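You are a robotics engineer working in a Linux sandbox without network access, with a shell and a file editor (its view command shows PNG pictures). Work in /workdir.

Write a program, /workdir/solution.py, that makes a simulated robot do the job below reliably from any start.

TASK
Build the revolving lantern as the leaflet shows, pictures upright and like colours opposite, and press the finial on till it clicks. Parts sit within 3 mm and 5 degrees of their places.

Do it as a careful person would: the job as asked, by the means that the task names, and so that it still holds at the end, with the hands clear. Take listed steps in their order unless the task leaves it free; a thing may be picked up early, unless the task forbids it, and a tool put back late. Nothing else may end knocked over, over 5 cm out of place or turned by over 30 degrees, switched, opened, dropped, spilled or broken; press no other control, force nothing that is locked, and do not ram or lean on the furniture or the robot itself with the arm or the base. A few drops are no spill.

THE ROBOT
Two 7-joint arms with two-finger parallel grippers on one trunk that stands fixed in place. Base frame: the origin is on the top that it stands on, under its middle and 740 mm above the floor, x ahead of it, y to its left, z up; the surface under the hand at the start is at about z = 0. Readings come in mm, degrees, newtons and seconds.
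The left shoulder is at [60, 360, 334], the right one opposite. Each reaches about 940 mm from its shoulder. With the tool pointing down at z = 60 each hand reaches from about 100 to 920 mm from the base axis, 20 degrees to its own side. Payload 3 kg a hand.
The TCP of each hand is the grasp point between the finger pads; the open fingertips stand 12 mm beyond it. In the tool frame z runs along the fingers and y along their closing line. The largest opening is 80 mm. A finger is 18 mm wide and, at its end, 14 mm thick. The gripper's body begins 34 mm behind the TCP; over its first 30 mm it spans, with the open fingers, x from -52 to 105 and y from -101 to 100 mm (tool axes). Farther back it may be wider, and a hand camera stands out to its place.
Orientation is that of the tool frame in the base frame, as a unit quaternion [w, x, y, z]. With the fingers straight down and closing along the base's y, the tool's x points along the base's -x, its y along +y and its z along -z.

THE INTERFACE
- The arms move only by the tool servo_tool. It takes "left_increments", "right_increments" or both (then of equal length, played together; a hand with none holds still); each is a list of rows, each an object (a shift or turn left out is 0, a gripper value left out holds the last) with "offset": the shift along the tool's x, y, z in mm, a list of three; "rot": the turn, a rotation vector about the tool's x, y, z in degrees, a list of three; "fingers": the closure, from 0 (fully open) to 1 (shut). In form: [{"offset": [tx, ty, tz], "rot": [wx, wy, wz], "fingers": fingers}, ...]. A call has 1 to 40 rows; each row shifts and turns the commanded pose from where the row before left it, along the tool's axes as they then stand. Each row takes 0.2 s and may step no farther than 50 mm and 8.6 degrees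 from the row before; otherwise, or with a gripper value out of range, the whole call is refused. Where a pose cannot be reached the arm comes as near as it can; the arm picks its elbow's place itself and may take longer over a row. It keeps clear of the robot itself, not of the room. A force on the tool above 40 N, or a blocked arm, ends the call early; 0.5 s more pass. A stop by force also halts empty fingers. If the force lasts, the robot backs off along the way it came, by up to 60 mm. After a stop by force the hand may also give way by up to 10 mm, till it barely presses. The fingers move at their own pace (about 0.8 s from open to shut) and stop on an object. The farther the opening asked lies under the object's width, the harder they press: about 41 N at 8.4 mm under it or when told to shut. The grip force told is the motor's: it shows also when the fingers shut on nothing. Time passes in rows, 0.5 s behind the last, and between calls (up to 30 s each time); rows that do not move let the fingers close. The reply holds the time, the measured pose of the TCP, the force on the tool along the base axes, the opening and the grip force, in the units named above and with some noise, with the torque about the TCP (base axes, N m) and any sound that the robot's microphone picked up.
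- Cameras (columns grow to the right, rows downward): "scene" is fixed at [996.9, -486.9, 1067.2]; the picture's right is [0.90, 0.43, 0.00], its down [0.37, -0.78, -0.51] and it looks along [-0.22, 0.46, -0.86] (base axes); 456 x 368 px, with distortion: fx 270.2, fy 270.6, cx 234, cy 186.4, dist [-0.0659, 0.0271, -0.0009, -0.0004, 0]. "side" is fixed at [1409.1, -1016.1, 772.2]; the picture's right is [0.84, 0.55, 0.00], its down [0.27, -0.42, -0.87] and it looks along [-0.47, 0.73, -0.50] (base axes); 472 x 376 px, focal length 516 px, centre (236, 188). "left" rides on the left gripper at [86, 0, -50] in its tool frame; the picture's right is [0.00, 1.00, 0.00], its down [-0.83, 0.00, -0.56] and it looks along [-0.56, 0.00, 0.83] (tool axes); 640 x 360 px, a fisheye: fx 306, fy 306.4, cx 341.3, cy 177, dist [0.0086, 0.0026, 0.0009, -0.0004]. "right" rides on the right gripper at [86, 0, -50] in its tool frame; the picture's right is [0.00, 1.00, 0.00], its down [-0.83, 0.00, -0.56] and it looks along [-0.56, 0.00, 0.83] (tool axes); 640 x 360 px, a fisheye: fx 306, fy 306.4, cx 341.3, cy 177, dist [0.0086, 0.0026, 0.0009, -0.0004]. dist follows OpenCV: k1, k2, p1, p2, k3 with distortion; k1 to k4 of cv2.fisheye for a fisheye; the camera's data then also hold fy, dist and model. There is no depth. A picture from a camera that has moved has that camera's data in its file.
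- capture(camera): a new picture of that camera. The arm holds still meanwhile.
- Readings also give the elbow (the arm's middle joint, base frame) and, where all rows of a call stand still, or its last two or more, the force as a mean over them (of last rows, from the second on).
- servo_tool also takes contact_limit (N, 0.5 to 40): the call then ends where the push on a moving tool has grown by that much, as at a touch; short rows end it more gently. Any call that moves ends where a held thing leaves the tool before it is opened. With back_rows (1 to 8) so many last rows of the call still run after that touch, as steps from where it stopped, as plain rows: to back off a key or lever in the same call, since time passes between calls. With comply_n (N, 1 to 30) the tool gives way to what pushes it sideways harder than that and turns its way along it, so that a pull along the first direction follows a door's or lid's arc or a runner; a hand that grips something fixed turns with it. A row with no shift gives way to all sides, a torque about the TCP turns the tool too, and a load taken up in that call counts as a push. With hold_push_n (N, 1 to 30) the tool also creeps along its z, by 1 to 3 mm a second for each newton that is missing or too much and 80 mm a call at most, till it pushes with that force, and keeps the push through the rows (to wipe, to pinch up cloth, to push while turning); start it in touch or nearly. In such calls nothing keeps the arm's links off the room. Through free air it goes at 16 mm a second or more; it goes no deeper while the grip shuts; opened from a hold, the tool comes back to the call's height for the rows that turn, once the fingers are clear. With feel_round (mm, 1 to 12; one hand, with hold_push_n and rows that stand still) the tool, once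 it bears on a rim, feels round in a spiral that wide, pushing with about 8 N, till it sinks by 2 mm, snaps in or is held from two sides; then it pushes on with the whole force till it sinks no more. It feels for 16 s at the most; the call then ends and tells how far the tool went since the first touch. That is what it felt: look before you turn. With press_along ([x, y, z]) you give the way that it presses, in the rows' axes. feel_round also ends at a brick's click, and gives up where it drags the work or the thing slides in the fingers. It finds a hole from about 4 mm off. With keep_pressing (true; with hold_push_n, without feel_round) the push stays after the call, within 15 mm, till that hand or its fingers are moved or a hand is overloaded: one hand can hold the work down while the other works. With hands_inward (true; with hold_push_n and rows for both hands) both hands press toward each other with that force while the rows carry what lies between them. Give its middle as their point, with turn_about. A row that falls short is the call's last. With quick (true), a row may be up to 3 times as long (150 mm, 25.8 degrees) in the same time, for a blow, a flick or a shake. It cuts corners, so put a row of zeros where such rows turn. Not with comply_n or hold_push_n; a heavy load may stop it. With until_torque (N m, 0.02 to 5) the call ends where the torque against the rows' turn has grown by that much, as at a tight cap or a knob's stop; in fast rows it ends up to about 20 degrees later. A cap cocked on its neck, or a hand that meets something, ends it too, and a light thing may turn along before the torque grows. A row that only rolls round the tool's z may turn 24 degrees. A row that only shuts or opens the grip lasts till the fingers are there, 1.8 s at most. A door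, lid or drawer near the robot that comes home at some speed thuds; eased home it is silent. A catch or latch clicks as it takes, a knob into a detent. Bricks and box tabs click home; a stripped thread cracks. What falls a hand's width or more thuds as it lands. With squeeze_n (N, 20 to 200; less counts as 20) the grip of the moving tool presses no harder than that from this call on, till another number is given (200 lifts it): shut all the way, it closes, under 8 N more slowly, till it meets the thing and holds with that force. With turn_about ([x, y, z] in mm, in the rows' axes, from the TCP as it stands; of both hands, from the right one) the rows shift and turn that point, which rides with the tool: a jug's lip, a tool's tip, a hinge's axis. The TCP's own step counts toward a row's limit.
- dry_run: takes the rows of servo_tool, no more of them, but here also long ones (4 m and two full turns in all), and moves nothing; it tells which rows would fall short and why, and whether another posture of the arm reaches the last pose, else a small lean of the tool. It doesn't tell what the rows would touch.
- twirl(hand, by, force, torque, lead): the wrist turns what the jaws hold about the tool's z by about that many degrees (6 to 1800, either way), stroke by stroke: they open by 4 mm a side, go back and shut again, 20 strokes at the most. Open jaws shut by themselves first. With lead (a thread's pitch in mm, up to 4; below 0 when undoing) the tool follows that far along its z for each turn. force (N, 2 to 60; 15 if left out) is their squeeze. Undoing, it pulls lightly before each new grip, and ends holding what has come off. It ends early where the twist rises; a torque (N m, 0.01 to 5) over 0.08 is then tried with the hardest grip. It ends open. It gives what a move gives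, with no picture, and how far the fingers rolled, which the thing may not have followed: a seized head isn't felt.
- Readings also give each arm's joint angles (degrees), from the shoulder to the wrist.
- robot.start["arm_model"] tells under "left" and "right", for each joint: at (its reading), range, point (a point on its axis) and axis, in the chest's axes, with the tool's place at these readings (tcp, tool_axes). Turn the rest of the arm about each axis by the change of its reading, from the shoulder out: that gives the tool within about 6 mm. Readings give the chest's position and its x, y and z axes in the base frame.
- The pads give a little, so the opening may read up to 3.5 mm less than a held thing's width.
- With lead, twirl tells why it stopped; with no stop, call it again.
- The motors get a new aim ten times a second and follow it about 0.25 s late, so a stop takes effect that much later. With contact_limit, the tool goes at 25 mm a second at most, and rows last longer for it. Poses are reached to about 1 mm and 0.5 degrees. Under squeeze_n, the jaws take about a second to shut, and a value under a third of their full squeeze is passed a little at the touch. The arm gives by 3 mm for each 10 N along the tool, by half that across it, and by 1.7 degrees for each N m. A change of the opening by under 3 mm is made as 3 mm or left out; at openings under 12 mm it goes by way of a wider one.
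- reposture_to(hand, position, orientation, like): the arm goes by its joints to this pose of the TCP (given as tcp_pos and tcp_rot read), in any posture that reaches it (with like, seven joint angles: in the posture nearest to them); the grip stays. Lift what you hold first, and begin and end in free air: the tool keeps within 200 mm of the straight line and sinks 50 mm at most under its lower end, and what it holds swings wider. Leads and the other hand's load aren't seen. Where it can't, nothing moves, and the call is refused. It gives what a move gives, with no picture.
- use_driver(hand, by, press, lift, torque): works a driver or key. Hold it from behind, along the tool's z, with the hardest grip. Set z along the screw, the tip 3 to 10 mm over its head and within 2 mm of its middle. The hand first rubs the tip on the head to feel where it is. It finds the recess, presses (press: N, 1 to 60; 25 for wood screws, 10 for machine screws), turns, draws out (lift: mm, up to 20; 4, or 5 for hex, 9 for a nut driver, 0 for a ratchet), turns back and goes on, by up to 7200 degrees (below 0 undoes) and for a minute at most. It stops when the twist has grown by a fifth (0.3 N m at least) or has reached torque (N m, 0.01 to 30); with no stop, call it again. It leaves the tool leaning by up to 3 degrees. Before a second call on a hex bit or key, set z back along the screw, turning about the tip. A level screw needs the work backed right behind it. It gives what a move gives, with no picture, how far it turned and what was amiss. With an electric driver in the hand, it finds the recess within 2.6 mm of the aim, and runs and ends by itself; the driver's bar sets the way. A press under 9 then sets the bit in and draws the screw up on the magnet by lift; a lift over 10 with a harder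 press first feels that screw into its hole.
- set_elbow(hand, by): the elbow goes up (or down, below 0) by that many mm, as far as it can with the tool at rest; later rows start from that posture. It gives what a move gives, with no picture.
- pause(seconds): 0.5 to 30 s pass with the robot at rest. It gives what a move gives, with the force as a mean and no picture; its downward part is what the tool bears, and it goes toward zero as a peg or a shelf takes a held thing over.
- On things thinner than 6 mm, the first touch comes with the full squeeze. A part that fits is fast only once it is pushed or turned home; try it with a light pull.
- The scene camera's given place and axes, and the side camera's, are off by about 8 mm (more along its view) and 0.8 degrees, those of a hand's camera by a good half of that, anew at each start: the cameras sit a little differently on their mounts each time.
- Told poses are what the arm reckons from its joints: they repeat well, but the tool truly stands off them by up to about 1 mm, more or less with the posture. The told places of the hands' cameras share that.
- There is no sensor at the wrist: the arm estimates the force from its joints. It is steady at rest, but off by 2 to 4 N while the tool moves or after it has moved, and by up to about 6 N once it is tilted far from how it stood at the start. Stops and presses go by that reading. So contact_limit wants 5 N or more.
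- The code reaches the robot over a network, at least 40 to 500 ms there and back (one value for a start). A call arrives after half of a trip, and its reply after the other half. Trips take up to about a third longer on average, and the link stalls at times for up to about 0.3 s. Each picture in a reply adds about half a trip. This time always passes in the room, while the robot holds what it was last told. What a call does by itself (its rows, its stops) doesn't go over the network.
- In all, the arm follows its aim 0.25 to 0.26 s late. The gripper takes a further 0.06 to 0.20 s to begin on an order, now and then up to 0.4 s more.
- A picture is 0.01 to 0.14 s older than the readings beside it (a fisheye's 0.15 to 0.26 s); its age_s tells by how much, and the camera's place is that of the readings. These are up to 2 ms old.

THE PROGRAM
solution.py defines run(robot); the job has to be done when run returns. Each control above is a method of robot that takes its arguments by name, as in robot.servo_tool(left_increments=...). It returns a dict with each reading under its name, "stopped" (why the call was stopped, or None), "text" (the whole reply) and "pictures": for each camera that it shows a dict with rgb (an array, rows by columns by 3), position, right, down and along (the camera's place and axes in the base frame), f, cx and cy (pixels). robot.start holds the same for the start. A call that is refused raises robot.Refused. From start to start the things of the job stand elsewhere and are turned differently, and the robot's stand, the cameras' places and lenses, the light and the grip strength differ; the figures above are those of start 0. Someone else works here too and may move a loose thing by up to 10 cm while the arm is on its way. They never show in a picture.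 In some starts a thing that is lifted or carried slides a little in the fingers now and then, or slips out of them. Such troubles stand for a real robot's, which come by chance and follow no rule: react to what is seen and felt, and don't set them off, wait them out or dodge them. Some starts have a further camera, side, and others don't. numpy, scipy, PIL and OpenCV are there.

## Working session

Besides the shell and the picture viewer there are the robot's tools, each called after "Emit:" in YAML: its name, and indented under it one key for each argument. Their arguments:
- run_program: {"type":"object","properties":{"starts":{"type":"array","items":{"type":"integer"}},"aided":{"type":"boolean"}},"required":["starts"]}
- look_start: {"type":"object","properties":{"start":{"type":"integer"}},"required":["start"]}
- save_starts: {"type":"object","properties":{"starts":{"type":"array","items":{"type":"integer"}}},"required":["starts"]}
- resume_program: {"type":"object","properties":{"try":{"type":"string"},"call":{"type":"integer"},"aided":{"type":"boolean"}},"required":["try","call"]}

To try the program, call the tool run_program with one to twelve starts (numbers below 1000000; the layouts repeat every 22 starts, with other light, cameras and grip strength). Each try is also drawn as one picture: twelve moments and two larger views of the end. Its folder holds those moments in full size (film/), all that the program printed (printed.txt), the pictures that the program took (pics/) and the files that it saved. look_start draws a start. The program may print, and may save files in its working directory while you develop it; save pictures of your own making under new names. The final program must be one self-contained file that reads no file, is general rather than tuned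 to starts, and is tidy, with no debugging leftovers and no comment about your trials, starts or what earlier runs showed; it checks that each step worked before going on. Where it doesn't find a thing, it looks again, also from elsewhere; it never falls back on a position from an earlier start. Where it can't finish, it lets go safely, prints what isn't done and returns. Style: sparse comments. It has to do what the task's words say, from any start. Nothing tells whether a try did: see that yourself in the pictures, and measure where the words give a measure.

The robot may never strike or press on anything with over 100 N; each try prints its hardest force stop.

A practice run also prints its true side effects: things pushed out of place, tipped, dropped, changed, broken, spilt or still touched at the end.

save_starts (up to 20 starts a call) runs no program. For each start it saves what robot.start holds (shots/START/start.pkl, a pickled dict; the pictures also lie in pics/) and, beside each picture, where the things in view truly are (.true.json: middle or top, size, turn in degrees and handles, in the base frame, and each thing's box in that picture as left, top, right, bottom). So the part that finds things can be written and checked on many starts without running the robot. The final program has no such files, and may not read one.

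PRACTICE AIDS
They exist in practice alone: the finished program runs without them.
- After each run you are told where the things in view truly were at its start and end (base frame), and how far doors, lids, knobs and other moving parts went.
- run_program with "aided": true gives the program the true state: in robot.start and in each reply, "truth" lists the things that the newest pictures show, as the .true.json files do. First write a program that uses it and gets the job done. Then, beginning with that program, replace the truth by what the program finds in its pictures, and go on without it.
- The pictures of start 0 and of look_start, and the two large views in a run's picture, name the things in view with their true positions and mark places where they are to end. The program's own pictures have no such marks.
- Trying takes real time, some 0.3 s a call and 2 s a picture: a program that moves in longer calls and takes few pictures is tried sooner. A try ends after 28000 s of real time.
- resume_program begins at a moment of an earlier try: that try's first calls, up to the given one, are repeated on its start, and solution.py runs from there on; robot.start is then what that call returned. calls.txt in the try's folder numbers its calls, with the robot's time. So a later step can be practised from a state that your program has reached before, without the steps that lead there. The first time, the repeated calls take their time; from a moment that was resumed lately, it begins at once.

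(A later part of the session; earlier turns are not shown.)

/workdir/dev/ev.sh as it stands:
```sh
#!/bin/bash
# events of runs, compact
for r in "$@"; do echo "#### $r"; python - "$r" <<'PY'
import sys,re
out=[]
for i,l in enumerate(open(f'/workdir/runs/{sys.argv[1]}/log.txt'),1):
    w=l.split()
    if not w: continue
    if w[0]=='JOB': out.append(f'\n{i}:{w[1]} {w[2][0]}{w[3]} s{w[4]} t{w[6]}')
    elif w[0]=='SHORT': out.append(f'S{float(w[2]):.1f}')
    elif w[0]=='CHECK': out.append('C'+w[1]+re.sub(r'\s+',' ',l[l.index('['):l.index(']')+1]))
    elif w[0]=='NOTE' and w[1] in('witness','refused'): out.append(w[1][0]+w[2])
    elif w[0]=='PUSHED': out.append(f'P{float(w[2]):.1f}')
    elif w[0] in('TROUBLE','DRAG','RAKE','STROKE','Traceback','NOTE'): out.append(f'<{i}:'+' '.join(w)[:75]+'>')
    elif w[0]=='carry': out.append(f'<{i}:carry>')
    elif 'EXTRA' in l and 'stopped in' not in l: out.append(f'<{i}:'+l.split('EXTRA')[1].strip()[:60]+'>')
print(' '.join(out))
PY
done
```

```bash
cd /workdir; dev/ev.sh 019_start1 019_start2 019_start5 019_start13 019_start3 019_start4 | cut -c1-230
```

```text
#### 019_start1

45:light r0 s0.89 t10 w0.56 S0.1 C0.85[-0.3 -0.27 0.07] 
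127:spindle r0 s0.79 t30 w0.75 S1.2 C0.16[0.03 1.57 0.01] <211:TROUBLE the spindle does not show in its place> 
239:spindle l0 s0.77 t-20 <251:TROUBLE the spindle was missed> <286:TROUBLE the spindle is nowhere to be seen> 
290:spindle r0 s0.71 t30 <303:TROUBLE the spindle was missed> <339:TROUBLE the spindle is nowhere to be seen> 
343:spindle r0 s0.71 t40 <356:TROUBLE the spindle was missed>
#### 019_start2

45:light r0 s0.57 t-30 <60:TROUBLE the light slipped out of the fingers> 
74:spindle r0 s0.82 t30 w0.78 <142:NOTE slid [-1.1 3.2 6.5]> S2.6 P1.9 C0.03[ 0.14 -1.36 0.02] <175:TROUBLE the spindle does not show in its place> <213:TROUBLE the spindle is nowhere to be seen> 
218:drum l0 s0.5 t30 w0.97 S-6.1 C0.02[-0.49 -0.15 -0.07] <299:TROUBLE the drum does not show in its place> <332:TROUBLE the drum is nowhere to be seen> <337:DRAG post stand post#1 left [ 38. -13. 0.] 0.227 0.0 0.18> 
361:post#2 l2 s0.8 t0 w0.57 S-0.2 C0.82[-0.34 0.35 -0.14] 
447:post#3 l3 s0.57 t25 w0.6 S0.3 C0.74[-0.37 -0.06 0.29] 
534:post#1 l1 s0.8 t-15 w0.52 S0.3 C0.76[-0.32 -0.28 0.23] 
622:post#0 l0 s0.97 t0 w0.28 S0.4 C0.92[-0.14 0.13 0.14] 
709:panel#0 l3 s0.81 t20 w0.42 S0.3 C0.66[-0.48 -0.2 0.38] 
798:panel#1 l2 s0.86 t15 w0.75 S9.2 P8.6 S7.4 P6.8 S5.2 P4.2 S0.4 C0.77[ 0.56 -0.31 -0.18] 
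992:panel#2 l1 s0.86 t0 w0.45 S-0.4 C0.7[-0.24 -0.42 -0.16] 
1082:panel#3 l0 s0.89 t-5 w0.21 S0.8 C0.7[0.08 0.29 0.65] 
1170:frame r0 s0.94 t0 w0.44 S0.1 C0.85[ 0.24 0.34 -0.01] 
1254:roof r0 s0.98 t0 w0.44 <1288:NOTE slid [-2.1 0.1 -7.4]> S0.6 C0.72[ 0.51 -0.14 0.33] <1340:carry> 
1366:finial r0 s0.72 t65 r3 w0.35 S-0.8 P-1.2 C0.36[0.16 0.05 0.43]
#### 019_start5
<44:carry> r3 
70:light l0 s0.52 t-20 w0.69 S0.0 C0.69[ 0.26 -0.46 -0.1 ] 
154:spindle r0 s0.83 t30 w0.67 S0.4 C0.71[0.5 0.33 0.31] 
242:drum l0 s0.67 t-10 r3 w0.72 S1.3 C0.78[-0.34 -0.33 0.77] 
327:post#2 l1 s0.91 t-5 w0.54 <362:NOTE slid [ 1.6 0.3 -13.1]> S0.3 C0.9[ 0.15 -0.37 0.01] 
413:post#0 r3 s0.79 t30 w0.38 S0.7 C0.77[-0.48 -0.31 0.28] 
498:post#1 l2 s0.88 t-5 w0.66 S0.3 C0.91[-0.04 -0.43 0.11] 
585:post#3 l0 s0.92 t5 w0.3 S0.5 C0.77[-0.07 -0.41 0.11] 
672:panel#3 l2 s0.59 t15 w0.69 S0.3 C0.76[ 0.6 0.05 -0.11] 
763:panel#0 l3 s0.77 t25 w0.38 S1.4 C0.71[-0.35 0.31 0.09] 
852:panel#1 l0 s0.93 t0 w0.31 S0.2 C0.65[-0.11 -0.45 -0.12] 
940:panel#2 l1 s0.91 t5 w0.43 S-0.5 C0.71[ 0.73 -0.24 -0.25] 
1028:frame r0 s0.88 t0 w0.24 S0.1 C0.78[-0.18 0.02 -0.23] 
1111:roof r0 s0.96 t0 w0.26 S0.9 C0.65[ 0.47 -0.27 0.65] 
1196:finial r0 s0.71 t70 w0.25 S1.3 P0.9 C0.68[-1.17 -0.81 0.62]
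#### 019_start13

45:light l0 s0.14 t-10 r3 r2 w0.62 S0.3 C0.7[-0.09 0.63 0.13] 
132:spindle r0 s0.83 t30 w0.74 S0.1 C0.69[-0.24 -0.35 0.18] 
217:drum l0 s0.76 t30 w1.05 <248:NOTE slid [ 0.8 0.9 -5. ]> S1.3 C0.66[ 0.19 -0.29 0.88] <300:DRAG post stand post#0 right [ 37. -16. -0.] 0.43 0.0 0.23> 
325:post#0 l0 s0.9 t-5 w0.33 S0.7 C0.89[0.34 0.33 0.26] 
409:post#1 l1 s0.86 t-5 w0.46 S0.6 C0.88[ 0.21 -0.09 0.3 ] 
496:post#2 l3 s0.68 t-5 w0.54 S0.4 C0.9[ 0.36 -0.3 -0.15] 
583:post#3 l2 s0.83 t5 w0.62 S0.0 C0.81[ 0.06 -0.01 0.18] <670:DRAG panel stand panel#1 left [ 30. -11. -0.] 0.454 0.008 0.96> 
699:panel#3 l2 s0.77 t-10 w0.74 S0.1 C0.74[ 0.24 -0.05 -0.22] 
786:panel#0 l1 s0.89 t15 w0.56 S-0.6 C0.81[-0.36 -0.59 -0.35] 
875:panel#1 l0 s0.91 t0 w0.24 S0.0 C0.79[-0.41 0.23 0.07] 
965:panel#2 l3 s0.91 t0 w0.28 S-0.0 C0.65[ 0.52 -0.07 -0.08] 
1054:frame r0 s0.94 t0 w0.36 S-0.1 C0.86[-0.27 -0.45 -0.08] 
1138:roof r0 s0.9 t10 w0.35 S0.0 C0.58[-0.21 0.33 0.47] 
1222:finial r0 s0.65 t70 w0.38 S1.9 P1.8 C0.59[-1.74 -0.15 0.62]
#### 019_start3

45:light r0 s0.89 t10 w0.45 S0.2 C0.81[0.09 0.22 0.35] 
126:spindle l0 s0.84 t-10 w0.65 S0.8 C0.75[0.38 0.02 0.38] 
212:drum l0 s0.6 t-10 w0.61 S1.0 C0.75[ 0.18 -0.51 0.83] <297:DRAG post stand post#1 left [36. 2. 0.] 0.624 0.005 0.88> 
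320:post#2 l3 s0.95 t-5 w0.56 S0.4 C0.91[ 0.02 -0.17 0.11] 
404:post#3 l2 s0.93 t5 w0.47 S0.1 C0.82[-0.06 0.1 0.23] 
490:post#0 l0 s0.95 t0 w0.28 S0.0 C0.88[ 0.04 -0.28 0.18] 
574:post#1 l1 s0.97 t0 w0.32 S0.4 C0.87[0.39 0.13 0.23] <661:DRAG panel stand panel#2 left [-32. 0. -0.] 0.251 0.006 0.97> 
690:panel#0 l1 s0.51 t0 w0.33 S-0.7 C0.61[-0.38 0.5 -0.44] 
777:panel#3 l2 s0.68 t15 w0.81 S-0.4 C0.83[-0.11 -0.26 -0.49] 
866:panel#2 l3 s0.92 t0 w0.28 S-0.2 C0.64[ 0.53 0. -0.18] 
956:panel#1 l0 s0.89 t5 w0.26 S-0.4 C0.83[ 0.06 -0.42 -0.27] 
1045:frame r0 s0.93 t0 w0.35 S-0.3 C0.79[ 0.14 0.41 -0.42] 
1129:roof r0 s0.86 t-10 w0.39 S0.4 C0.67[0.1 0.21 0.44] <1216:carry> 
1242:finial l0 s0.79 t65 w0.42 S1.2 <1308:{'heard': 'snap'}> P0.3 C0.5[ 0.22 0.39 -0.03]
#### 019_start4

45:light r0 s0.72 t20 w0.46 S0.1 C0.79[ 0.25 -0.27 0.23] 
125:spindle r0 s0.83 t30 w0.73 S0.9 C0.76[-0.53 -0.03 0.19] 
211:drum l0 s0.74 t30 w0.93 S1.4 C0.71[0. 0.6 0.77] 
295:post#3 l2 s0.93 t5 w0.61 S0.2 C0.87[-0.2 0.03 0.16] 
382:post#1 l1 s0.86 t5 w0.48 S0.2 C0.85[-0.64 0.27 0.11] 
469:post#0 l0 s0.76 t5 w0.32 S0.2 C0.86[-0.58 0.72 0.05] 
556:post#2 l3 s0.87 t-5 w0.62 S0.0 C0.88[ 0.31 -0.17 -0.21] <643:DRAG panel stand panel#1 left [32. 4. -0.] 0.118 0.007 0.98> 
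672:panel#0 l3 s0.29 t-25 w0.47 S0.4 C0.61[-1.02 -0.07 -0.15] 
759:panel#3 l0 s0.67 t-5 w0.38 S0.5 C0.68[ 0.27 0.58 -0.06] 
848:panel#2 l1 s0.92 t0 w0.59 S-0.8 C0.7[-0.86 -0.06 -0.45] 
938:panel#1 l2 s0.89 t0 w0.44 S-0.2 C0.67[ 0. 0.17 -0.36] 
1027:frame r0 s0.94 t0 <1036:TROUBLE the frame is not where it was> 
1051:frame r0 s0.77 t30 w0.28 S0.5 C0.69[-0.72 -0.55 0.04] 
1134:roof r0 s0.96 t0 w0.29 S0.3 C0.63[0.57 0.15 0.29] <1221:carry> <1222:carry> 
1245:finial r0 s0.62 t65 w0.22 S1.7 P1.0 C0.65[-1.94 0.41 2.56]
```

```bash
cd /workdir && for r in 3 5 13 4 2; do echo "## $r"; grep -n "JOB finial" -A120 runs/019_start$r/log.txt | grep -E "contact_limit|SHORT|PUSHED|CHECK" | tail -6 | cut -c1-210; done; grep -n "snap" runs/019_start3/text.txt | cut -c1-100; grep -B12 -A12 "snap" runs/019_start3/text.txt | cut -c1-300 | grep -E "snap|stopp|force|time"
```

```text
## 3
1251-  [516 749.4] servo l {'contact_limit': 8} p[821.1 272.9  16.7] F[-2.8 -0.2  0.5] M[-0.08 -0.02  0.15] g42.4  
1291-  [531 776.1] servo l {'contact_limit': 6} p[650.3 -48.6 200.2] F[-1.8 -1.1 -0.1] M[-0.51  0.19  0.05] g19.7 stopped in row 6 (left hand): the force on the tool changed by as much as w 
1307-   SHORT finial 1.240688392914052 [ 0.6  -0.01]
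1308-  [535 781.0] servo l {'contact_limit': 30} p[650.4 -48.6 199.3] F[-2.6  0.8 15.2] M[-0.62  0.15 -0.11] g19.7  EXTRA {'heard': 'snap'}
1324-   PUSHED finial 0.2995605249722644 [ 0.28 -0.05]
1338-   CHECK 0.5 [ 0.22  0.39 -0.03] 0.032283030513506006
## 5
1206-  [493 873.8] servo r {'contact_limit': 8} p[ 707.3 -324.    15.6] F[ 0.6  1.5 -1.1] M[-0.18 -0.02  0.18] g42.5  
1249-  [511 905.3] servo r {'contact_limit': 6} p[717.3 -67.7 199.8] F[ 1.  -0.4  2.2] M[-0.09 -0.14  0.1 ] g19.4 stopped in row 6 (right hand): the force on the tool changed by as much as  
1265-   SHORT finial 1.2541610769839053 [0.46 0.71]
1266-  [515 911.4] servo r {'contact_limit': 30} p[718.1 -67.8 199.4] F[-0.6 -1.7 17.8] M[-0.07 -0.07  0.2 ] g19.4  
1282-   PUSHED finial 0.887160190875619 [1.35 0.61]
1296-   CHECK 0.68 [-1.17 -0.81  0.62] 0.1669895386983595
## 13
1232-  [499 896.2] servo r {'contact_limit': 8} p[ 696.4 -416.9   16.5] F[ 1.5 -1.4 -1.8] M[ 0.23  0.25 -0.01] g41.5  
1275-  [517 928.1] servo r {'contact_limit': 6} p[ 612.1 -118.   200.1] F[ 2.6  0.5 -0.7] M[0.32 0.43 0.27] g20.1 stopped in row 6 (right hand): the force on the tool changed by as much as  
1291-   SHORT finial 1.9349860987212537 [-0.17 -0.12]
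1292-  [521 934.3] servo r {'contact_limit': 30} p[ 612.7 -117.5  199.9] F[ 0.9 -0.2 21.6] M[0.38 0.59 0.27] g20.1  
1308-   PUSHED finial 1.7572404042266214 [0.32 0.09]
1322-   CHECK 0.59 [-1.74 -0.15  0.62] 0.047689171891111555
## 4
1254-  [521 826.8] servo r {'contact_limit': 8} p[ 756.4 -154.4   15.8] F[-1.   1.3  1.7] M[-0.54  0.11 -0.26] g41.8  
1295-  [537 857.5] servo r {'contact_limit': 6} p[577.2  -9.  199.4] F[-0.5 -1.3  2.5] M[-0.42 -0.26  0.02] g19.7 stopped in row 6 (right hand): the force on the tool changed by as much as  
1311-   SHORT finial 1.690816508003337 [0.11 0.08]
1312-  [541 862.7] servo r {'contact_limit': 30} p[577.7  -8.5 199.1] F[-2.9 -1.9 21.6] M[-0.51 -0.45  0.06] g19.8  
1328-   PUSHED finial 1.049180605109484 [ 0.68 -0.29]
1342-   CHECK 0.65 [-1.94  0.41  2.56] 0.21954770799134524
## 2
1375-  [587 863.0] servo r {'contact_limit': 8} p[ 759.  -274.5   16.7] F[-2.1 -2.2 -1. ] M[ 0.25 -0.33 -0.05] g42.0  
1420-  [606 895.3] servo r {'contact_limit': 6} p[689.5 -85.1 199.8] F[-1.5 -0.1  0.5] M[ 0.52 -0.17 -0.16] g19.6 stopped in row 6 (right hand): the force on the tool changed by as much as  
1436-   SHORT finial -0.8318518240308492 [ 0.81 -0.52]
1437-  [610 899.7] servo r {'contact_limit': 30} p[689.9 -85.1 199.3] F[-3.9  0.4 13.1] M[ 0.59 -0.17 -0.26] g19.6  
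1453-   PUSHED finial -1.1694073145239372 [ 0.89 -0.71]
1467-   CHECK 0.36 [0.16 0.05 0.43] 0.05938938480973365
7937:heard: snap
right_ft_force: [-0.3, 0.9, -1.3]
right_gripper_force: 0.1
heard: snap
536 time_s: 782.4
left_ft_force: [-2.5, 0.8, 15.1]
left_mean force: [-2.49, 0.8, 15.12]
left_gripper_force: 27.2
```

```bash
cd /workdir && sed -n 127,238p runs/019_start1/log.txt | grep -v "pause\|^  view" | awk '!/fit/ || /v\[[0-9]+\]/ || (prev !~ /fit.*(spindle)/) {print} {prev=$0}' | cut -c1-165
```

```text
JOB spindle right 0 0.79 tilt 30
  [73 117.3] repos l  p[742.4 222.6 349.8] F[-2.6 -0.8 -0.1] M[ 0.   -0.22  0.26] g80.0  
  [74 119.5] repos l  p[549.3 326.  508.2] F[-1.3  0.6  0.4] M[-0.21 -0.07  0.11] g80.0  
  [75 121.5] repos l  p[520.5 469.6 439.8] F[-1.1 -1.5  1.1] M[ 0.06 -0.15 -0.04] g80.0  
  [76 122.6] servo r  p[765.9  -8.4  83.1] F[ 1.2  0.2 -2.2] M[-0.16  0.12 -0.12] g25.6  
  [77 124.0] repos r  p[733.6 145.6 141.4] F[ 0.4  0.1 -0.4] M[-0.16  0.13  0.18] g25.6  
  fit 45 post stand v[21] share 0.84 d[-0.5  -1.94  0.    0.    0.   -0.18] at [737.06 224.71  -0.  ] yaw 88.5 lean 0.0
  fit 46 post stand v[21] share 0.84 d[-0.29 -1.99  0.   -0.    0.    5.81] at [737.08 224.71  -0.  ] yaw 88.5 lean 0.0
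  fit 47 post stand v[21] share 0.85 d[-0.72 -1.86  0.    0.    0.   -6.17] at [737.05 224.69  -0.  ] yaw 88.5 lean 0.0
  fit 48 spindle v[21] share 0.50 d[-0.04  0.01 -0.   -0.34 -0.46  0.  ] at [734.97 144.68   6.  ] yaw 88.5 lean 0.6
  [80 126.3] servo r  p[734.4 143.7 109.1] F[ 0.3 -0.6 -0.7] M[-0.17  0.08  0.28] g25.6  
  [81 128.1] servo r {'contact_limit': 8} p[734.5 144.6  80.5] F[ 0.3 -0.2 -0.4] M[-0.03  0.1   0.14] g25.6  
  [82 129.2] servo r  p[734.6 144.4  80.9] F[0.9 0.3 0.5] M[-0.05  0.05  0.08] g4.9  
  [83 130.8] servo r  p[734.4 144.4 105.5] F[ 0.3 -0.6 -2.3] M[ 0.03  0.03 -0.02] g4.9  
  [84 131.9] servo r  p[733.7 144.1 140.7] F[ 0.6  0.  -1.6] M[-0.13  0.16 -0.09] g4.9  
  [85 133.2] repos r  p[766.9  -9.8 142. ] F[ 0.5  0.5 -1.2] M[-0.28  0.14  0.  ] g4.9  
NOTE witness 0.75 [  0.   253.72  92.35]
  [86 136.8] repos l  p[767.2 145.4 173.6] F[-2.7  1.7 -0.6] M[-0.38 -0.3   0.2 ] g80.0  
  fit 49 lantern v[22] share 0.91 d[-0.33  0.2   0.29 -0.03  0.06  0.02] at [767.43 -10.34   0.29] yaw 83.0 lean 0.1
  fit 50 lantern v[22] share 0.90 d[-0.33  0.21  0.3  -0.03  0.06  0.03] at [767.42 -10.34   0.3 ] yaw 83.0 lean 0.1
  fit 51 lantern v[23] share 0.96 d[-0.19  1.66 -0.49  0.01 -0.02 -0.02] at [765.76 -10.32  -0.2 ] yaw 83.0 lean 0.0
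  fit 52 spindle v[22, 23] share 0.64 d[-0.83 -1.48 -0.29  0.16 -0.3  -0.1 ] at [769.1  -11.09  67.07] yaw 68.7 lean 0.4
  [90 139.8] servo r  p[766.4  -9.7 119.1] F[-0.5  0.9 -0.4] M[-0.2   0.07  0.2 ] g4.9  
  fit 62 lantern v[24] share 0.99 d[-0.11 -0.05  0.08 -0.01  0.03  0.02] at [767.46 -10.45   0.37] yaw 83.0 lean 0.0
  fit 63 lantern v[24] share 0.99 d[-0.14 -0.01  0.12 -0.01  0.08  0.01] at [767.42 -10.48   0.42] yaw 83.0 lean 0.1
  fit 64 lantern v[25] share 0.96 d[-0.1   1.7  -0.63  0.01 -0.01 -0.03] at [765.76 -10.34  -0.26] yaw 83.0 lean 0.0
  fit 65 spindle v[24, 25] share 0.68 d[-0.07 -0.41 -0.39  0.05  0.18 -0.03] at [767.81 -10.9   45.64] yaw 68.7 lean 0.2
  [94 142.8] servo r  p[765.9  -8.8 113.1] F[-0.6  0.7 -0.1] M[-0.03  0.04  0.25] g4.9  
  [95 145.0] servo r {'contact_limit': 6} p[766.1  -8.9  99.1] F[0.8 0.  0.6] M[-0.14  0.39  0.14] g4.9 stopped in row 7 (right hand): the force on the tool changed 
  fit 74 lantern v[26] share 0.97 d[-0.1   0.09 -0.   -0.02  0.04 -0.03] at [767.36 -10.54   0.37] yaw 83.0 lean 0.0
  fit 75 lantern v[26] share 0.97 d[-0.11  0.13  0.02 -0.02  0.11 -0.08] at [767.32 -10.54   0.39] yaw 83.0 lean 0.1
  fit 76 lantern v[27] share 0.96 d[-0.13  1.79 -0.64  0.01 -0.01 -0.02] at [765.57 -10.45  -0.27] yaw 83.0 lean 0.0
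  fit 77 spindle v[26, 27] share 0.69 d[-0.13 -0.12 -0.28  0.01  0.06 -0.01] at [767.26 -10.31  25.53] yaw 68.8 lean 0.3
   SHORT spindle 1.1575827143898465 [0.48 0.08]
  [99 148.0] servo r  p[765.7  -8.3  99. ] F[ 0.9 -0.3 -0.5] M[-0.07  0.34  0.16] g26.0  
  [100 149.3] servo r  p[765.3  -8.5 143.9] F[ 0.3  0.  -1.1] M[-0.21  0.04  0.04] g26.0  
  fit 86 lantern v[28] share 0.95 d[-0.26  0.12 -0.12 -0.01  0.02  0.04] at [767.21 -10.78   0.25] yaw 83.1 lean 0.0
  fit 87 lantern v[28] share 0.95 d[-0.29  0.15 -0.11 -0.02  0.06  0.02] at [767.18 -10.81   0.26] yaw 83.0 lean 0.1
  fit 88 lantern v[29] share 0.97 d[ 0.16  1.77 -0.49 -0.   -0.01 -0.02] at [765.48 -10.42  -0.25] yaw 83.0 lean 0.0
  fit 89 spindle v[28, 29] share 0.16 d[ 0.03  1.57  0.01 -0.18  0.01  0.  ] at [765.48 -10.18  24.27] yaw 68.8 lean 0.2
   CHECK 0.16 [0.03 1.57 0.01] 0.18033187367573408
TROUBLE the spindle does not show in its place
  [104 152.0] servo r  p[765.5  -8.6 144. ] F[ 0.3  0.  -1. ] M[-0.21  0.04  0.04] g38.0  
  [105 153.9] servo r  p[765.4  -8.3 194.2] F[-0.1 -0.8 -2. ] M[ 0.12  0.05 -0.1 ] g38.0  
  [108 157.6] repos l  p[519.6 470.6 439.9] F[0.1 0.1 0.9] M[-0.13 -0.03 -0.15] g80.0  
  [109 161.4] repos r  p[ 790.1 -110.4  339.7] F[ 0.4  0.1 -1.5] M[-0.14  0.2   0.01] g38.0  
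  [112 164.6] repos r  p[ 519.7 -470.3  439.6] F[ 2.9  0.5 -0.9] M[-0.02  0.31  0.07] g38.0  
  [113 166.6] repos l  p[790.1 109.7 339.9] F[ 0.6 -0.1  0.1] M[-0.06  0.18 -0.02] g80.0  
  fit 94 spindle v[30, 31, 32] share 0.13 d[-0.   -0.04  0.    0.2  -0.06  0.  ] at [766.91 -10.81  24.26] yaw -21.8 lean 0.2
  [116 170.6] repos l  p[521.1 469.7 439.8] F[-0.5  0.4  0.6] M[-0.17 -0.01  0.15] g80.0  
  [117 172.5] repos r  p[ 720.1 -159.   379.4] F[ 0.4 -0.3 -1.3] M[-0.06 -0.08 -0.02] g38.0  
  fit 96 spindle v[30, 31, 32, 33] share 0.13 d[-0.04 -0.05  0.    0.26 -0.25  0.  ] at [766.88 -10.81  24.26] yaw -21.8 lean 0.4
  [120 176.3] repos r  p[ 520.7 -469.1  440.2] F[ 1.4  0.  -1.5] M[-0.24  0.02 -0.01] g38.0  
  [121 178.8] repos l  p[719.4 161.3 380.7] F[-0.5 -0.2 -0.5] M[-0.14 -0.16  0.  ] g80.0  
  fit 98 spindle v[30, 31, 32, 33, 34] share 0.11 d[-0.05 -0.07  0.    0.34 -0.31  0.  ] at [766.86 -10.82  24.26] yaw -21.8 lean 0.5
PLANS [('spindle', 'l', 0, 0.77)]
```

```bash
cd /workdir; wc -l src/*.py; ls runs | tail -20; cat dev/x3.py; cat dev/hooks.py
```

```text
   87 src/a_geom.py
  167 src/b_arm.py
   64 src/c_parts.py
  112 src/d_view.py
   96 src/e_find.py
  142 src/f_fit.py
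   81 src/f_mounts.py
   80 src/g_scene.py
   96 src/h_plan.py
  156 src/i_body.py
  297 src/j_build.py
  372 src/k_builder.py
   13 src/l_run.py
 1763 total
012_start5
013_start5
014_start5
015_start5
016_start0
016_start1
016_start5
017_start0
018_start0
018_start1
018_start13
018_start5
019_start0
019_start1
019_start13
019_start2
019_start3
019_start4
019_start5
019_start6
_begin, _run = Builder.begin, run
def begin(self):
    if 'BLOB' in globals(): restore(self, BLOB)
    else:
        _begin(self); checkpoint(self, 'survey')
        log('SCENE', {n: (T[:3, 3].round(1).tolist(), round(yaw_of(T), 1)) for n, T in self.scene.poses.items()}, self.yellow)
Builder.begin = begin
def run(robot):
    try: _run(robot)
    except Exception:
        log(traceback.format_exc()); print('EXC', traceback.format_exc()[-300:])
    dump()


import pickle, time, traceback, base64, zlib
np.set_printoptions(precision=2, suppress=True, linewidth=200)
VIEWS, FITS, NCALL, LAST = [], [], [0], [0]
def log(*a): print(*a, file=open('log.txt', 'a'))
def v6(T): return np.r_[T[:3, 3], rotvec(T[:3, :3])]
_call = Body.call
KNOWN = set()
def call(self, control, **kw):
    r = _call(self, control, **kw); NCALL[0] += 1; LAST[0] = NCALL[0]
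    h = kw.get('hand') or ('left' if 'left_increments' in kw else 'right' if 'right_increments' in kw else getattr(self, 'lasthand', 'right'))
    self.lasthand = h
    o = {k: v for k, v in kw.items() if k not in ('hand', 'position', 'orientation', 'like', 'left_increments', 'right_increments', 'seconds')}
    extra = {k: v for k, v in self.state.items() if not k.startswith(('left_', 'right_', 'chest')) and 'joints allow' not in k and not k.startswith('stopped') and k not in ('time_s', 'text', 'stopped', 'pictures', 'truth', 'stops so far')}
    log(f"  [{NCALL[0]} {self.state['time_s']}] {control[:5]} {h[0]} {o or ''} p{self.tool(h)[:3,3]} F{self.force(h)} M{np.array(self.state[h+'_moment'])} g{self.gap(h)} {(r or '')[:75]} {('EXTRA ' + str(extra)) if extra else ''}")
    print(NCALL[0], self.state['text'], file=open('text.txt', 'a'))
    return r
Body.call = call
_look = Body.look
def look(self, hand, *a, **k):
    v = _look(self, hand, *a, **k); NCALL[0] += 1; v.index = len(VIEWS); VIEWS.append(v); log(f'  view {v.index} {hand}'); return v
Body.look = look
_fit = fit
def fit(views, shape, T, spread, others, pivot=None, *a, **k):
    kind = ([n for n, s in [*SHAPES.items(), *LOOKS.items()] if s is shape] + ['lantern'])[0]
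    X, share = _fit(views, shape, T, spread, others, pivot, *a, **k)
    if len(views) < 10 and all(hasattr(v, 'index') for v in views) and (kind != 'leaflet'):
        P = T if pivot is None else pivot
        FITS.append(([v.index for v in views], kind, T, X, share, others, spread, pivot, [tuple(s) for s in shape]))
        log(f'  fit {len(FITS)-1} {kind} v{[v.index for v in views]} share {share:.2f} d{v6(inv(P) @ X @ inv(T) @ P)} at {X[:3,3]} yaw {yaw_of(X):.1f} lean {lean_of(X):.1f}')
    return X, share
def checkpoint(self, tag):
    d = {k: v for k, v in self.__dict__.items() if k not in ('robot', 'state', 'arms', 'scene')}
    d['loads'] = {h: l and tuple(l) for h, l in self.loads.items()}; d['clutter'] = [tuple(c) for c in self.clutter]
    pickle.dump((d, self.scene.__dict__, LAST[0]), open(f'cp_{tag}.pkl', 'wb')); log(f'== {tag} call {LAST[0]} t {self.state["time_s"]}')
def restore(self, blob):
    d, sc, NCALL[0] = pickle.loads(zlib.decompress(base64.b64decode(blob)))
    self.__dict__.update(d); self.scene.__dict__.update(sc); self.loads = {h: l and Load(*l) for h, l in d['loads'].items()}
    self.clutter = [Solid(*c) for c in self.clutter]
def dump():
    vs = [dict({k: x for k, x in v.__dict__.items() if k not in ('maps', 'image', 'fingers')}, fingers=[tuple(s) for s in v.fingers], grey=np.median((v.rgb / (v.image + 1e-6)).reshape(-1, 3)[::7], 0)) for v in VIEWS]
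    fs = [f[:5] + ([tuple(s) for s in f[5]],) + f[6:] for f in FITS]
    pickle.dump((vs, fs), open('fits.pkl', 'wb'))
```

```bash
cd /workdir; cat src/a_geom.py src/b_arm.py src/c_parts.py
```

```text
"""Builds the revolving lantern with two arms and their hand cameras (mm, degrees, base frame)."""
import itertools
from collections import namedtuple

import cv2
import numpy as np
from scipy.optimize import least_squares
from scipy.spatial.transform import Rotation

HANDS = ('right', 'left')
OTHER = {'right': 'left', 'left': 'right'}
UP = np.array([0., 0., 1.])


class Failed(Exception):
    """A step could not be done."""


class Refusal(Failed):
    """The robot would not make a move."""


class NoWay(Failed):
    """No clear way leads to a pose."""


class Missing(Failed):
    """A thing is not where it should be."""

    def __init__(self, name, how='is not where it was'):
        super().__init__(f'the {kind_of(name)} {how}')
        self.name = name


# ---------------------------------------------------------------- poses

def pose(x=0., y=0., z=0., yaw=0., pitch=0., roll=0.):
    T = np.eye(4)
    T[:3, :3] = Rotation.from_euler('ZYX', [yaw, pitch, roll], degrees=True).as_matrix()
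    T[:3, 3] = x, y, z
    return T


def twist(d):
    T = np.eye(4)
    T[:3, :3] = Rotation.from_rotvec(d[3:], degrees=True).as_matrix()
    T[:3, 3] = d[:3]
    return T


def moved(T, shift):
    T = np.array(T)
    T[..., :3, 3] += shift
    return T


def apply(T, points):
    return np.asarray(points, float) @ T[:3, :3].T + T[:3, 3]


def inv(T):
    return np.linalg.inv(T)


def unit(v):
    return v / (np.linalg.norm(v, axis=-1, keepdims=True) + 1e-12)


def dot(a, b):
    return (a * b).sum(-1)


def yaw_of(T):
    return np.degrees(np.arctan2(T[1, 0], T[0, 0]))


def lean_of(T):
    return np.degrees(np.arccos(np.clip(T[2, 2], -1, 1)))


def rotvec(R):
    return Rotation.from_matrix(R).as_rotvec(degrees=True)


def tool_pose(point, heading, tilt=0., spin=0.):
    """Fingers leaning by tilt toward heading; with no spin the camera rides on the upper side."""
    return pose(*point, heading, 180 - tilt) @ pose(yaw=180 + spin)


# ---------------------------------------------------------------- arm model

LINKS = ((0, 0, 0), (0, 0, -90), (0, 316, 90), (82.5, 0, 90), (-82.5, 384, -90), (0, 0, 90), (88, 0, 90))
TOOL_LENGTH = 207.
STRAIGHT_ELBOW = np.arctan2(82.5, 316) + np.arctan2(82.5, 384)


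class Arm:
    def __init__(self, hand, chest):
        self.hand = hand
        s = self.side = 1 if hand == 'right' else -1
        self.shoulder = np.array(chest, float) + [60, -360 * s, 0]
        self.signs = np.array([s, 1, s, -1, s, -1, s])
        self.zero = np.array([0, 0, 0, 0, 0, 180, 0])
        self.low = np.radians([-156, -92, -156, -166, -156, 10, -45 * s - 154])
        self.high = np.radians([156, 92, 156, -35, 156, 200, -45 * s + 154])
        # Balls (x, y, z, radius) that cover the links, by the frame that they ride on.
        self.link_balls = {
            2: [(0, 0, -190, 75), (0, 0, -100, 75), (40, 0, -20, 85)],
            3: [(0, 0, 45, 75), (0, 0, -45, 75), (-70, 50, 0, 78)],
            4: [(0, 0, -275, 64), (0, 0, -228, 64), (0, 60 * s, -185, 44), (0, 80 * s, -150, 37),
                (0, 85 * s, -120, 36), (0, 85 * s, -90, 37), (0, 85 * s, -55, 44), (0, 82 * s, 0, 57),
                (0, 38 * s, 0, 57), (0, -6 * s, 0, 57)],
            7: [(0, 0, -228, 54), (0, 0, -190, 54)]}
        body = [(x, y, -46, 15) for x in (-11, 11) for y in np.linspace(-90, 90, 13)]
        body += [(0, y, -70, 27) for y in np.linspace(-79, 79, 9)]
        body += [(0, y, -90, 28) for y in np.linspace(-77, 77, 7)]
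        body += [(x, y, -62, 18) for x in (-16, 16) for y in (-30, -10, 10, 30)]
        body += [(-42, y, z, 14) for y in (-8, 8) for z in (-53, -71)]
        body += [(x, y, z, 15) for x in (85, 100) for y in (-7, 7) for z in (-58, -73)]
        body += [(40, 0, -88, 20), (62, 0, -80, 20), (0, 0, -128, 50), (0, 0, -155, 50),
                 (0, -68 * s, -134, 33), (0, 65 * s, -120, 18), (0, 90 * s, -120, 18)]
        self.body_balls = np.array(body, float)

    def from_readings(self, angles):
        return np.radians(self.zero + self.signs * np.array(angles, float))

    def to_readings(self, q):
        return ((np.degrees(q) - self.zero) * self.signs).tolist()

    def frames(self, q):
        q = np.atleast_2d(q)
        T, out = moved(np.eye(4), self.shoulder), []
        for (a, d, alpha), angle in zip(LINKS, q.T):
            turn = np.tile(np.eye(4), (len(q), 1, 1))
            turn[:, 0, 0] = turn[:, 1, 1] = np.cos(angle)
            turn[:, 1, 0] = np.sin(angle)
            turn[:, 0, 1] = -turn[:, 1, 0]
            turn[:, 2, 3] = d
            T = T @ pose(a, roll=alpha) @ turn
            out.append(T)
        return np.stack(out + [T @ pose(z=TOOL_LENGTH, yaw=180)], 1)

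    def allows(self, q):
        return ((q > self.low) & (q < self.high)).all(-1)

    def may_reach(self, T):
        flange = T[:, :3, 3] - TOOL_LENGTH * T[:, :3, 2] - self.shoulder
        along = dot(flange, T[:, :3, 2])
        return np.hypot(np.sqrt(np.abs(dot(flange, flange) - along**2)) - 88, along) < 718

    def solve(self, T, swivel):
        """Joints for tool poses T with the elbow swung sideways by swivel; nan where out of reach."""
        upper, fore = np.hypot(316, 82.5), np.hypot(384, 82.5)
        axis = T[:, :3, 2]
        flange = T[:, :3, 3] - TOOL_LENGTH * axis - self.shoulder
        forearm = unit(flange) - .5 * UP
        swivel = np.radians(swivel)[:, None]
        for _ in range(12):
            wrist = flange - 88 * unit(forearm - dot(forearm, axis)[:, None] * axis)
            d = np.linalg.norm(wrist, axis=1, keepdims=True)
            u = wrist / d
            across = unit(np.cross(UP, u))
            v = np.cos(swivel) * np.cross(u, across) + np.sin(swivel) * across
            rise = np.arccos(np.clip((upper**2 + d**2 - fore**2) / (2 * upper * d), -1, 1)) + np.arctan2(82.5, 316)
            fall = np.arccos(np.clip((fore**2 + d**2 - upper**2) / (2 * fore * d), -1, 1)) + np.arctan2(82.5, 384)
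            forearm = np.cos(fall) * u - np.sin(fall) * v
        z3, x3 = np.cos(rise) * u + np.sin(rise) * v, np.sin(rise) * u - np.cos(rise) * v
        back = np.where(dot(z3[:, :2], u[:, :2]) < 0, -1, 1)
        q = np.zeros((len(T), 7))
        q[:, 0] = np.arctan2(back * z3[:, 1], back * z3[:, 0])
        q[:, 1] = back * np.arccos(z3[:, 2])
        local = np.einsum('nji,nj->ni', self.frames(q)[:, 2, :3, :3], x3)
        q[:, 2] = np.arctan2(local[:, 1], local[:, 0])
        q[:, 3] = -(rise + fall)[:, 0]
        R = self.frames(q)[:, 3, :3, :3].transpose(0, 2, 1) @ T[:, :3, :3]
        q[:, 4] = np.arctan2(-R[:, 2, 2], R[:, 0, 2])
        q[:, 5] = np.arccos(np.clip(-R[:, 1, 2], -1, 1))
        middle = (self.low[6] + self.high[6]) / 2
        q[:, 6] = (np.arctan2(R[:, 1, 1], -R[:, 1, 0]) - middle + np.pi) % (2 * np.pi) - np.pi + middle
        miss = np.linalg.norm(self.frames(q)[:, 7, :3, 3] - T[:, :3, 3], axis=1)
        q[(miss > .5) | ~self.allows(q)] = np.nan
        return q

    def follow(self, q, T, steps):
        """Joints after a straight servo move from q to the tool poses T; nan where it falls short."""
        lost = np.isnan(q[:, 0])
        q = np.where(lost[:, None], (self.low + self.high) / 2, q)
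        for left in list(range(steps, 0, -1)) + [1]:
            F = self.frames(q)
            axes, tcp = F[:, :7, :3, 2], F[:, 7, :3, 3]
            J = np.concatenate([np.cross(axes, tcp[:, None] - F[:, :7, :3, 3]) / 300, axes], 2)
            turn = np.radians(rotvec(T[:, :3, :3] @ F[:, 7, :3, :3].transpose(0, 2, 1)))
            error = np.hstack([(T[:, :3, 3] - tcp) / 300, turn])[..., None] / left
            q = q + (J @ np.linalg.solve(J.transpose(0, 2, 1) @ J + 1e-5 * np.eye(6), error))[..., 0]
            lost |= ~self.allows(q)
        q[lost | (np.abs(error).max((1, 2)) > .02)] = np.nan
        return q

    def hand_balls(self, gap):
        rows = [(x, 7, z, 6.5) for x in (-3, 3) for z in (5.5, -3)] + [(0, 11, -14, 10), (0, 15, -26, 11)]
        fingers = [(x, s * (gap / 2 + y), z, r) for x, y, z, r in rows for s in (-1, 1)]
        return np.vstack([fingers, self.body_balls])

    def balls(self, q, tool_balls=None):
        F = self.frames(q)
        parts = list(self.link_balls.items()) + ([] if tool_balls is None else [(7, tool_balls)])
        return np.concatenate([placed_balls(F[:, i], np.array(b, float)) for i, b in parts], 1)


def placed_balls(T, balls):
    centres = balls[:, :3] @ T[:, :3, :3].transpose(0, 2, 1) + T[:, None, :3, 3]
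    return np.concatenate([centres, np.broadcast_to(balls[:, 3:], centres.shape[:2] + (1,))], 2)


Solid = namedtuple('Solid', 'form pose half paint')


def clearances(solids, balls, cap=60.):
    """Gap between each ball (x, y, z, radius) and the nearest solid."""
    flat = np.ascontiguousarray(balls.reshape(-1, 4).T, np.float32)
    best = np.full(flat.shape[1], cap, np.float32)
    low, high = (flat[:3] - flat[3]).min(1, initial=1e6) - cap, (flat[:3] + flat[3]).max(1, initial=-1e6) + cap
    for s in solids:
        R, origin = s.pose[:3, :3].astype(np.float32), s.pose[:3, 3:].astype(np.float32)
        extent = np.abs(R) @ s.half
        if (origin[:, 0] + extent < low).any() or (origin[:, 0] - extent > high).any():
            continue
        d = np.abs(R.T @ (flat[:3] - origin)) - s.half[:, None].astype(np.float32)
        near = np.flatnonzero(np.maximum(np.maximum(d[0], d[1]), d[2]) - flat[3] < best)
        r = 0 if s.form == 'box' else s.half[0]
        x, y, z = d[0, near] + r, d[1, near] + r, d[2, near]
        side = np.hypot(np.maximum(x, 0), np.maximum(y, 0)) + np.minimum(np.maximum(x, y), 0) - r
        full = np.hypot(np.maximum(side, 0), np.maximum(z, 0)) + np.minimum(np.maximum(side, z), 0)
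        if s.form == 'ball':
            full = np.sqrt(x * x + y * y + (z + r)**2) - r
        best[near] = np.minimum(best[near], full - flat[3, near])
    return best.reshape(balls.shape[:-1])


def cast(solids, eye, rays):
    """Distance along each ray to each solid; inf where it misses."""
    out = np.full((len(solids), len(rays)), np.inf)
    for row, s in zip(out, solids):
        o, d = (eye - s.pose[:3, 3]) @ s.pose[:3, :3], rays @ s.pose[:3, :3] + 1e-12
        enter, leave = ((-np.sign(d) * s.half - o) / d).max(1), ((np.sign(d) * s.half - o) / d).min(1)
        if s.form != 'box':
            n = 2 if s.form == 'rod' else 3
            a, b = dot(d[:, :n], d[:, :n]), d[:, :n] @ o[:n]
            root = b * b - a * (o[:n] @ o[:n] - s.half[0]**2)
            half = np.sign(root) * np.sqrt(np.abs(root))
            enter, leave = np.maximum(enter, (-b - half) / a), np.minimum(leave, (-b + half) / a)
        hit = (enter < leave) & (enter > 0)
        row[hit] = enter[hit]
    return out


# ---------------------------------------------------------------- parts

def box(hx, hy, z0, z1, x=0., y=0., paint=None):
    return Solid('box', pose(x, y, (z0 + z1) / 2), np.array([hx, hy, (z1 - z0) / 2]), paint)


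def rod(r, z0, z1, paint=None):
    return box(r, r, z0, z1, paint=paint)._replace(form='rod')


def ball(r, z, paint=None):
    return box(r, r, z - r, z + r, paint=paint)._replace(form='ball')


def slope(x0, z0, x1, z1, half_width, paint=None):
    T = pose((x0 + x1) / 2, 0, (z0 + z1) / 2, pitch=np.degrees(np.arctan2(x1 - x0, z1 - z0)))
    return Solid('box', T, np.array([2, half_width, np.hypot(x1 - x0, z1 - z0) / 2]), paint)


CORNERS = ((53, 53), (-53, 53), (-53, -53), (53, -53))
POST_SLOTS = (-40, 0, 40, 80)
PANEL_SLOTS = (-55.5, -18.5, 18.5, 55.5)

# A part has its origin in the middle of its lowest face; the outlines of painted solids are looked for.
SHAPES = {
    'base': [box(70, 70, 0, 18, paint='lacquer'), rod(24.5, 18, 21.8, 'lacquer'), rod(24.5, 21.8, 22, 'gold')]
    + [box(4.5, 4.5, 18, 18.05, x, y, 'dark') for x, y in CORNERS],
    'light': [rod(20, 0, 16.5), rod(20, 16.5, 18, 'ivory'), rod(3.3, 18, 18.05, 'dark')],
    'spindle': [rod(3, 0, 81, 'wood'), rod(7, 12, 27, 'wood')],
    'drum': [rod(34, 0, 54), rod(33, 54, 54.1, 'fan'), rod(7, 54, 72, 'red')],
    'post': [box(4, 4, 5, 127, paint='wood'), box(3, 3, 1, 131, paint='vague'), box(2, 2, 0, 132, paint='wood'),
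             box(7.8, 7.8, 11, 121, paint='wood')],
    'panel': [box(48, 2, 0, 109, paint='print'), box(48, 2, 108.9, 109.05, paint='red')],
    'frame': [box(70, 16.85, 0, 12, 0, s, 'lacquer') for s in (-53.15, 53.15)]
    + [box(16.85, 70, 0, 12, s, 0, 'lacquer') for s in (-53.15, 53.15)]
    + [box(4.8, 4.8, 12, 12.05, x, y, 'dark') for x, y in CORNERS],
    'roof': [box(35, 35, 0, 10), box(63, 63, 10, 12.8, paint='green'), box(50, 50, 12, 19, paint='vague'),
             box(31, 31, 19, 29, paint='vague'), box(13, 13, 35.5, 53, paint='red'), rod(2.9, 53, 61, 'gold')],
    'finial': [ball(9.6, 9.65, 'wood'), ball(6.1, 22.7, 'wood'), rod(9.1, 0, 2.5, 'wood'), rod(10.2, 3, 10, 'wood')],
    'post stand': [box(100, 30, 0, 18, paint='wood')],
    'panel stand': [box(45, 75, 0, 26, paint='wood')],
    'unknown': [box(260, 1200, 0, 270, 700)],
    'leaflet': [slope(95, 1, -55, 264, 210, 'paper'), slope(-94, 0, -57, 262, 128),
                box(96, 210, 0, 4, paint='paper')],
}
# Flat marks that are looked for as well.
MARKS = {'panel': [mark for y in (-2, 2) for s in (-1, 1) for mark in (
             box(0, 0, 5.2, 103.8, 40.7 * s, y, 'line'), box(40.7, 0, *[54.5 + 49.3 * s] * 2, 0, y, 'line'))],
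         'finial': [rod(3.2, -.05, 0, 'black')]}
LOOKS = {kind: shape + MARKS.get(kind, []) for kind, shape in SHAPES.items()}


def kind_of(name):
    return name.split('#')[0]


def placed(T, solids):
    return [s._replace(pose=T @ s.pose) for s in solids]


def solids_of(name, T):
    return placed(T, SHAPES[kind_of(name)])
```

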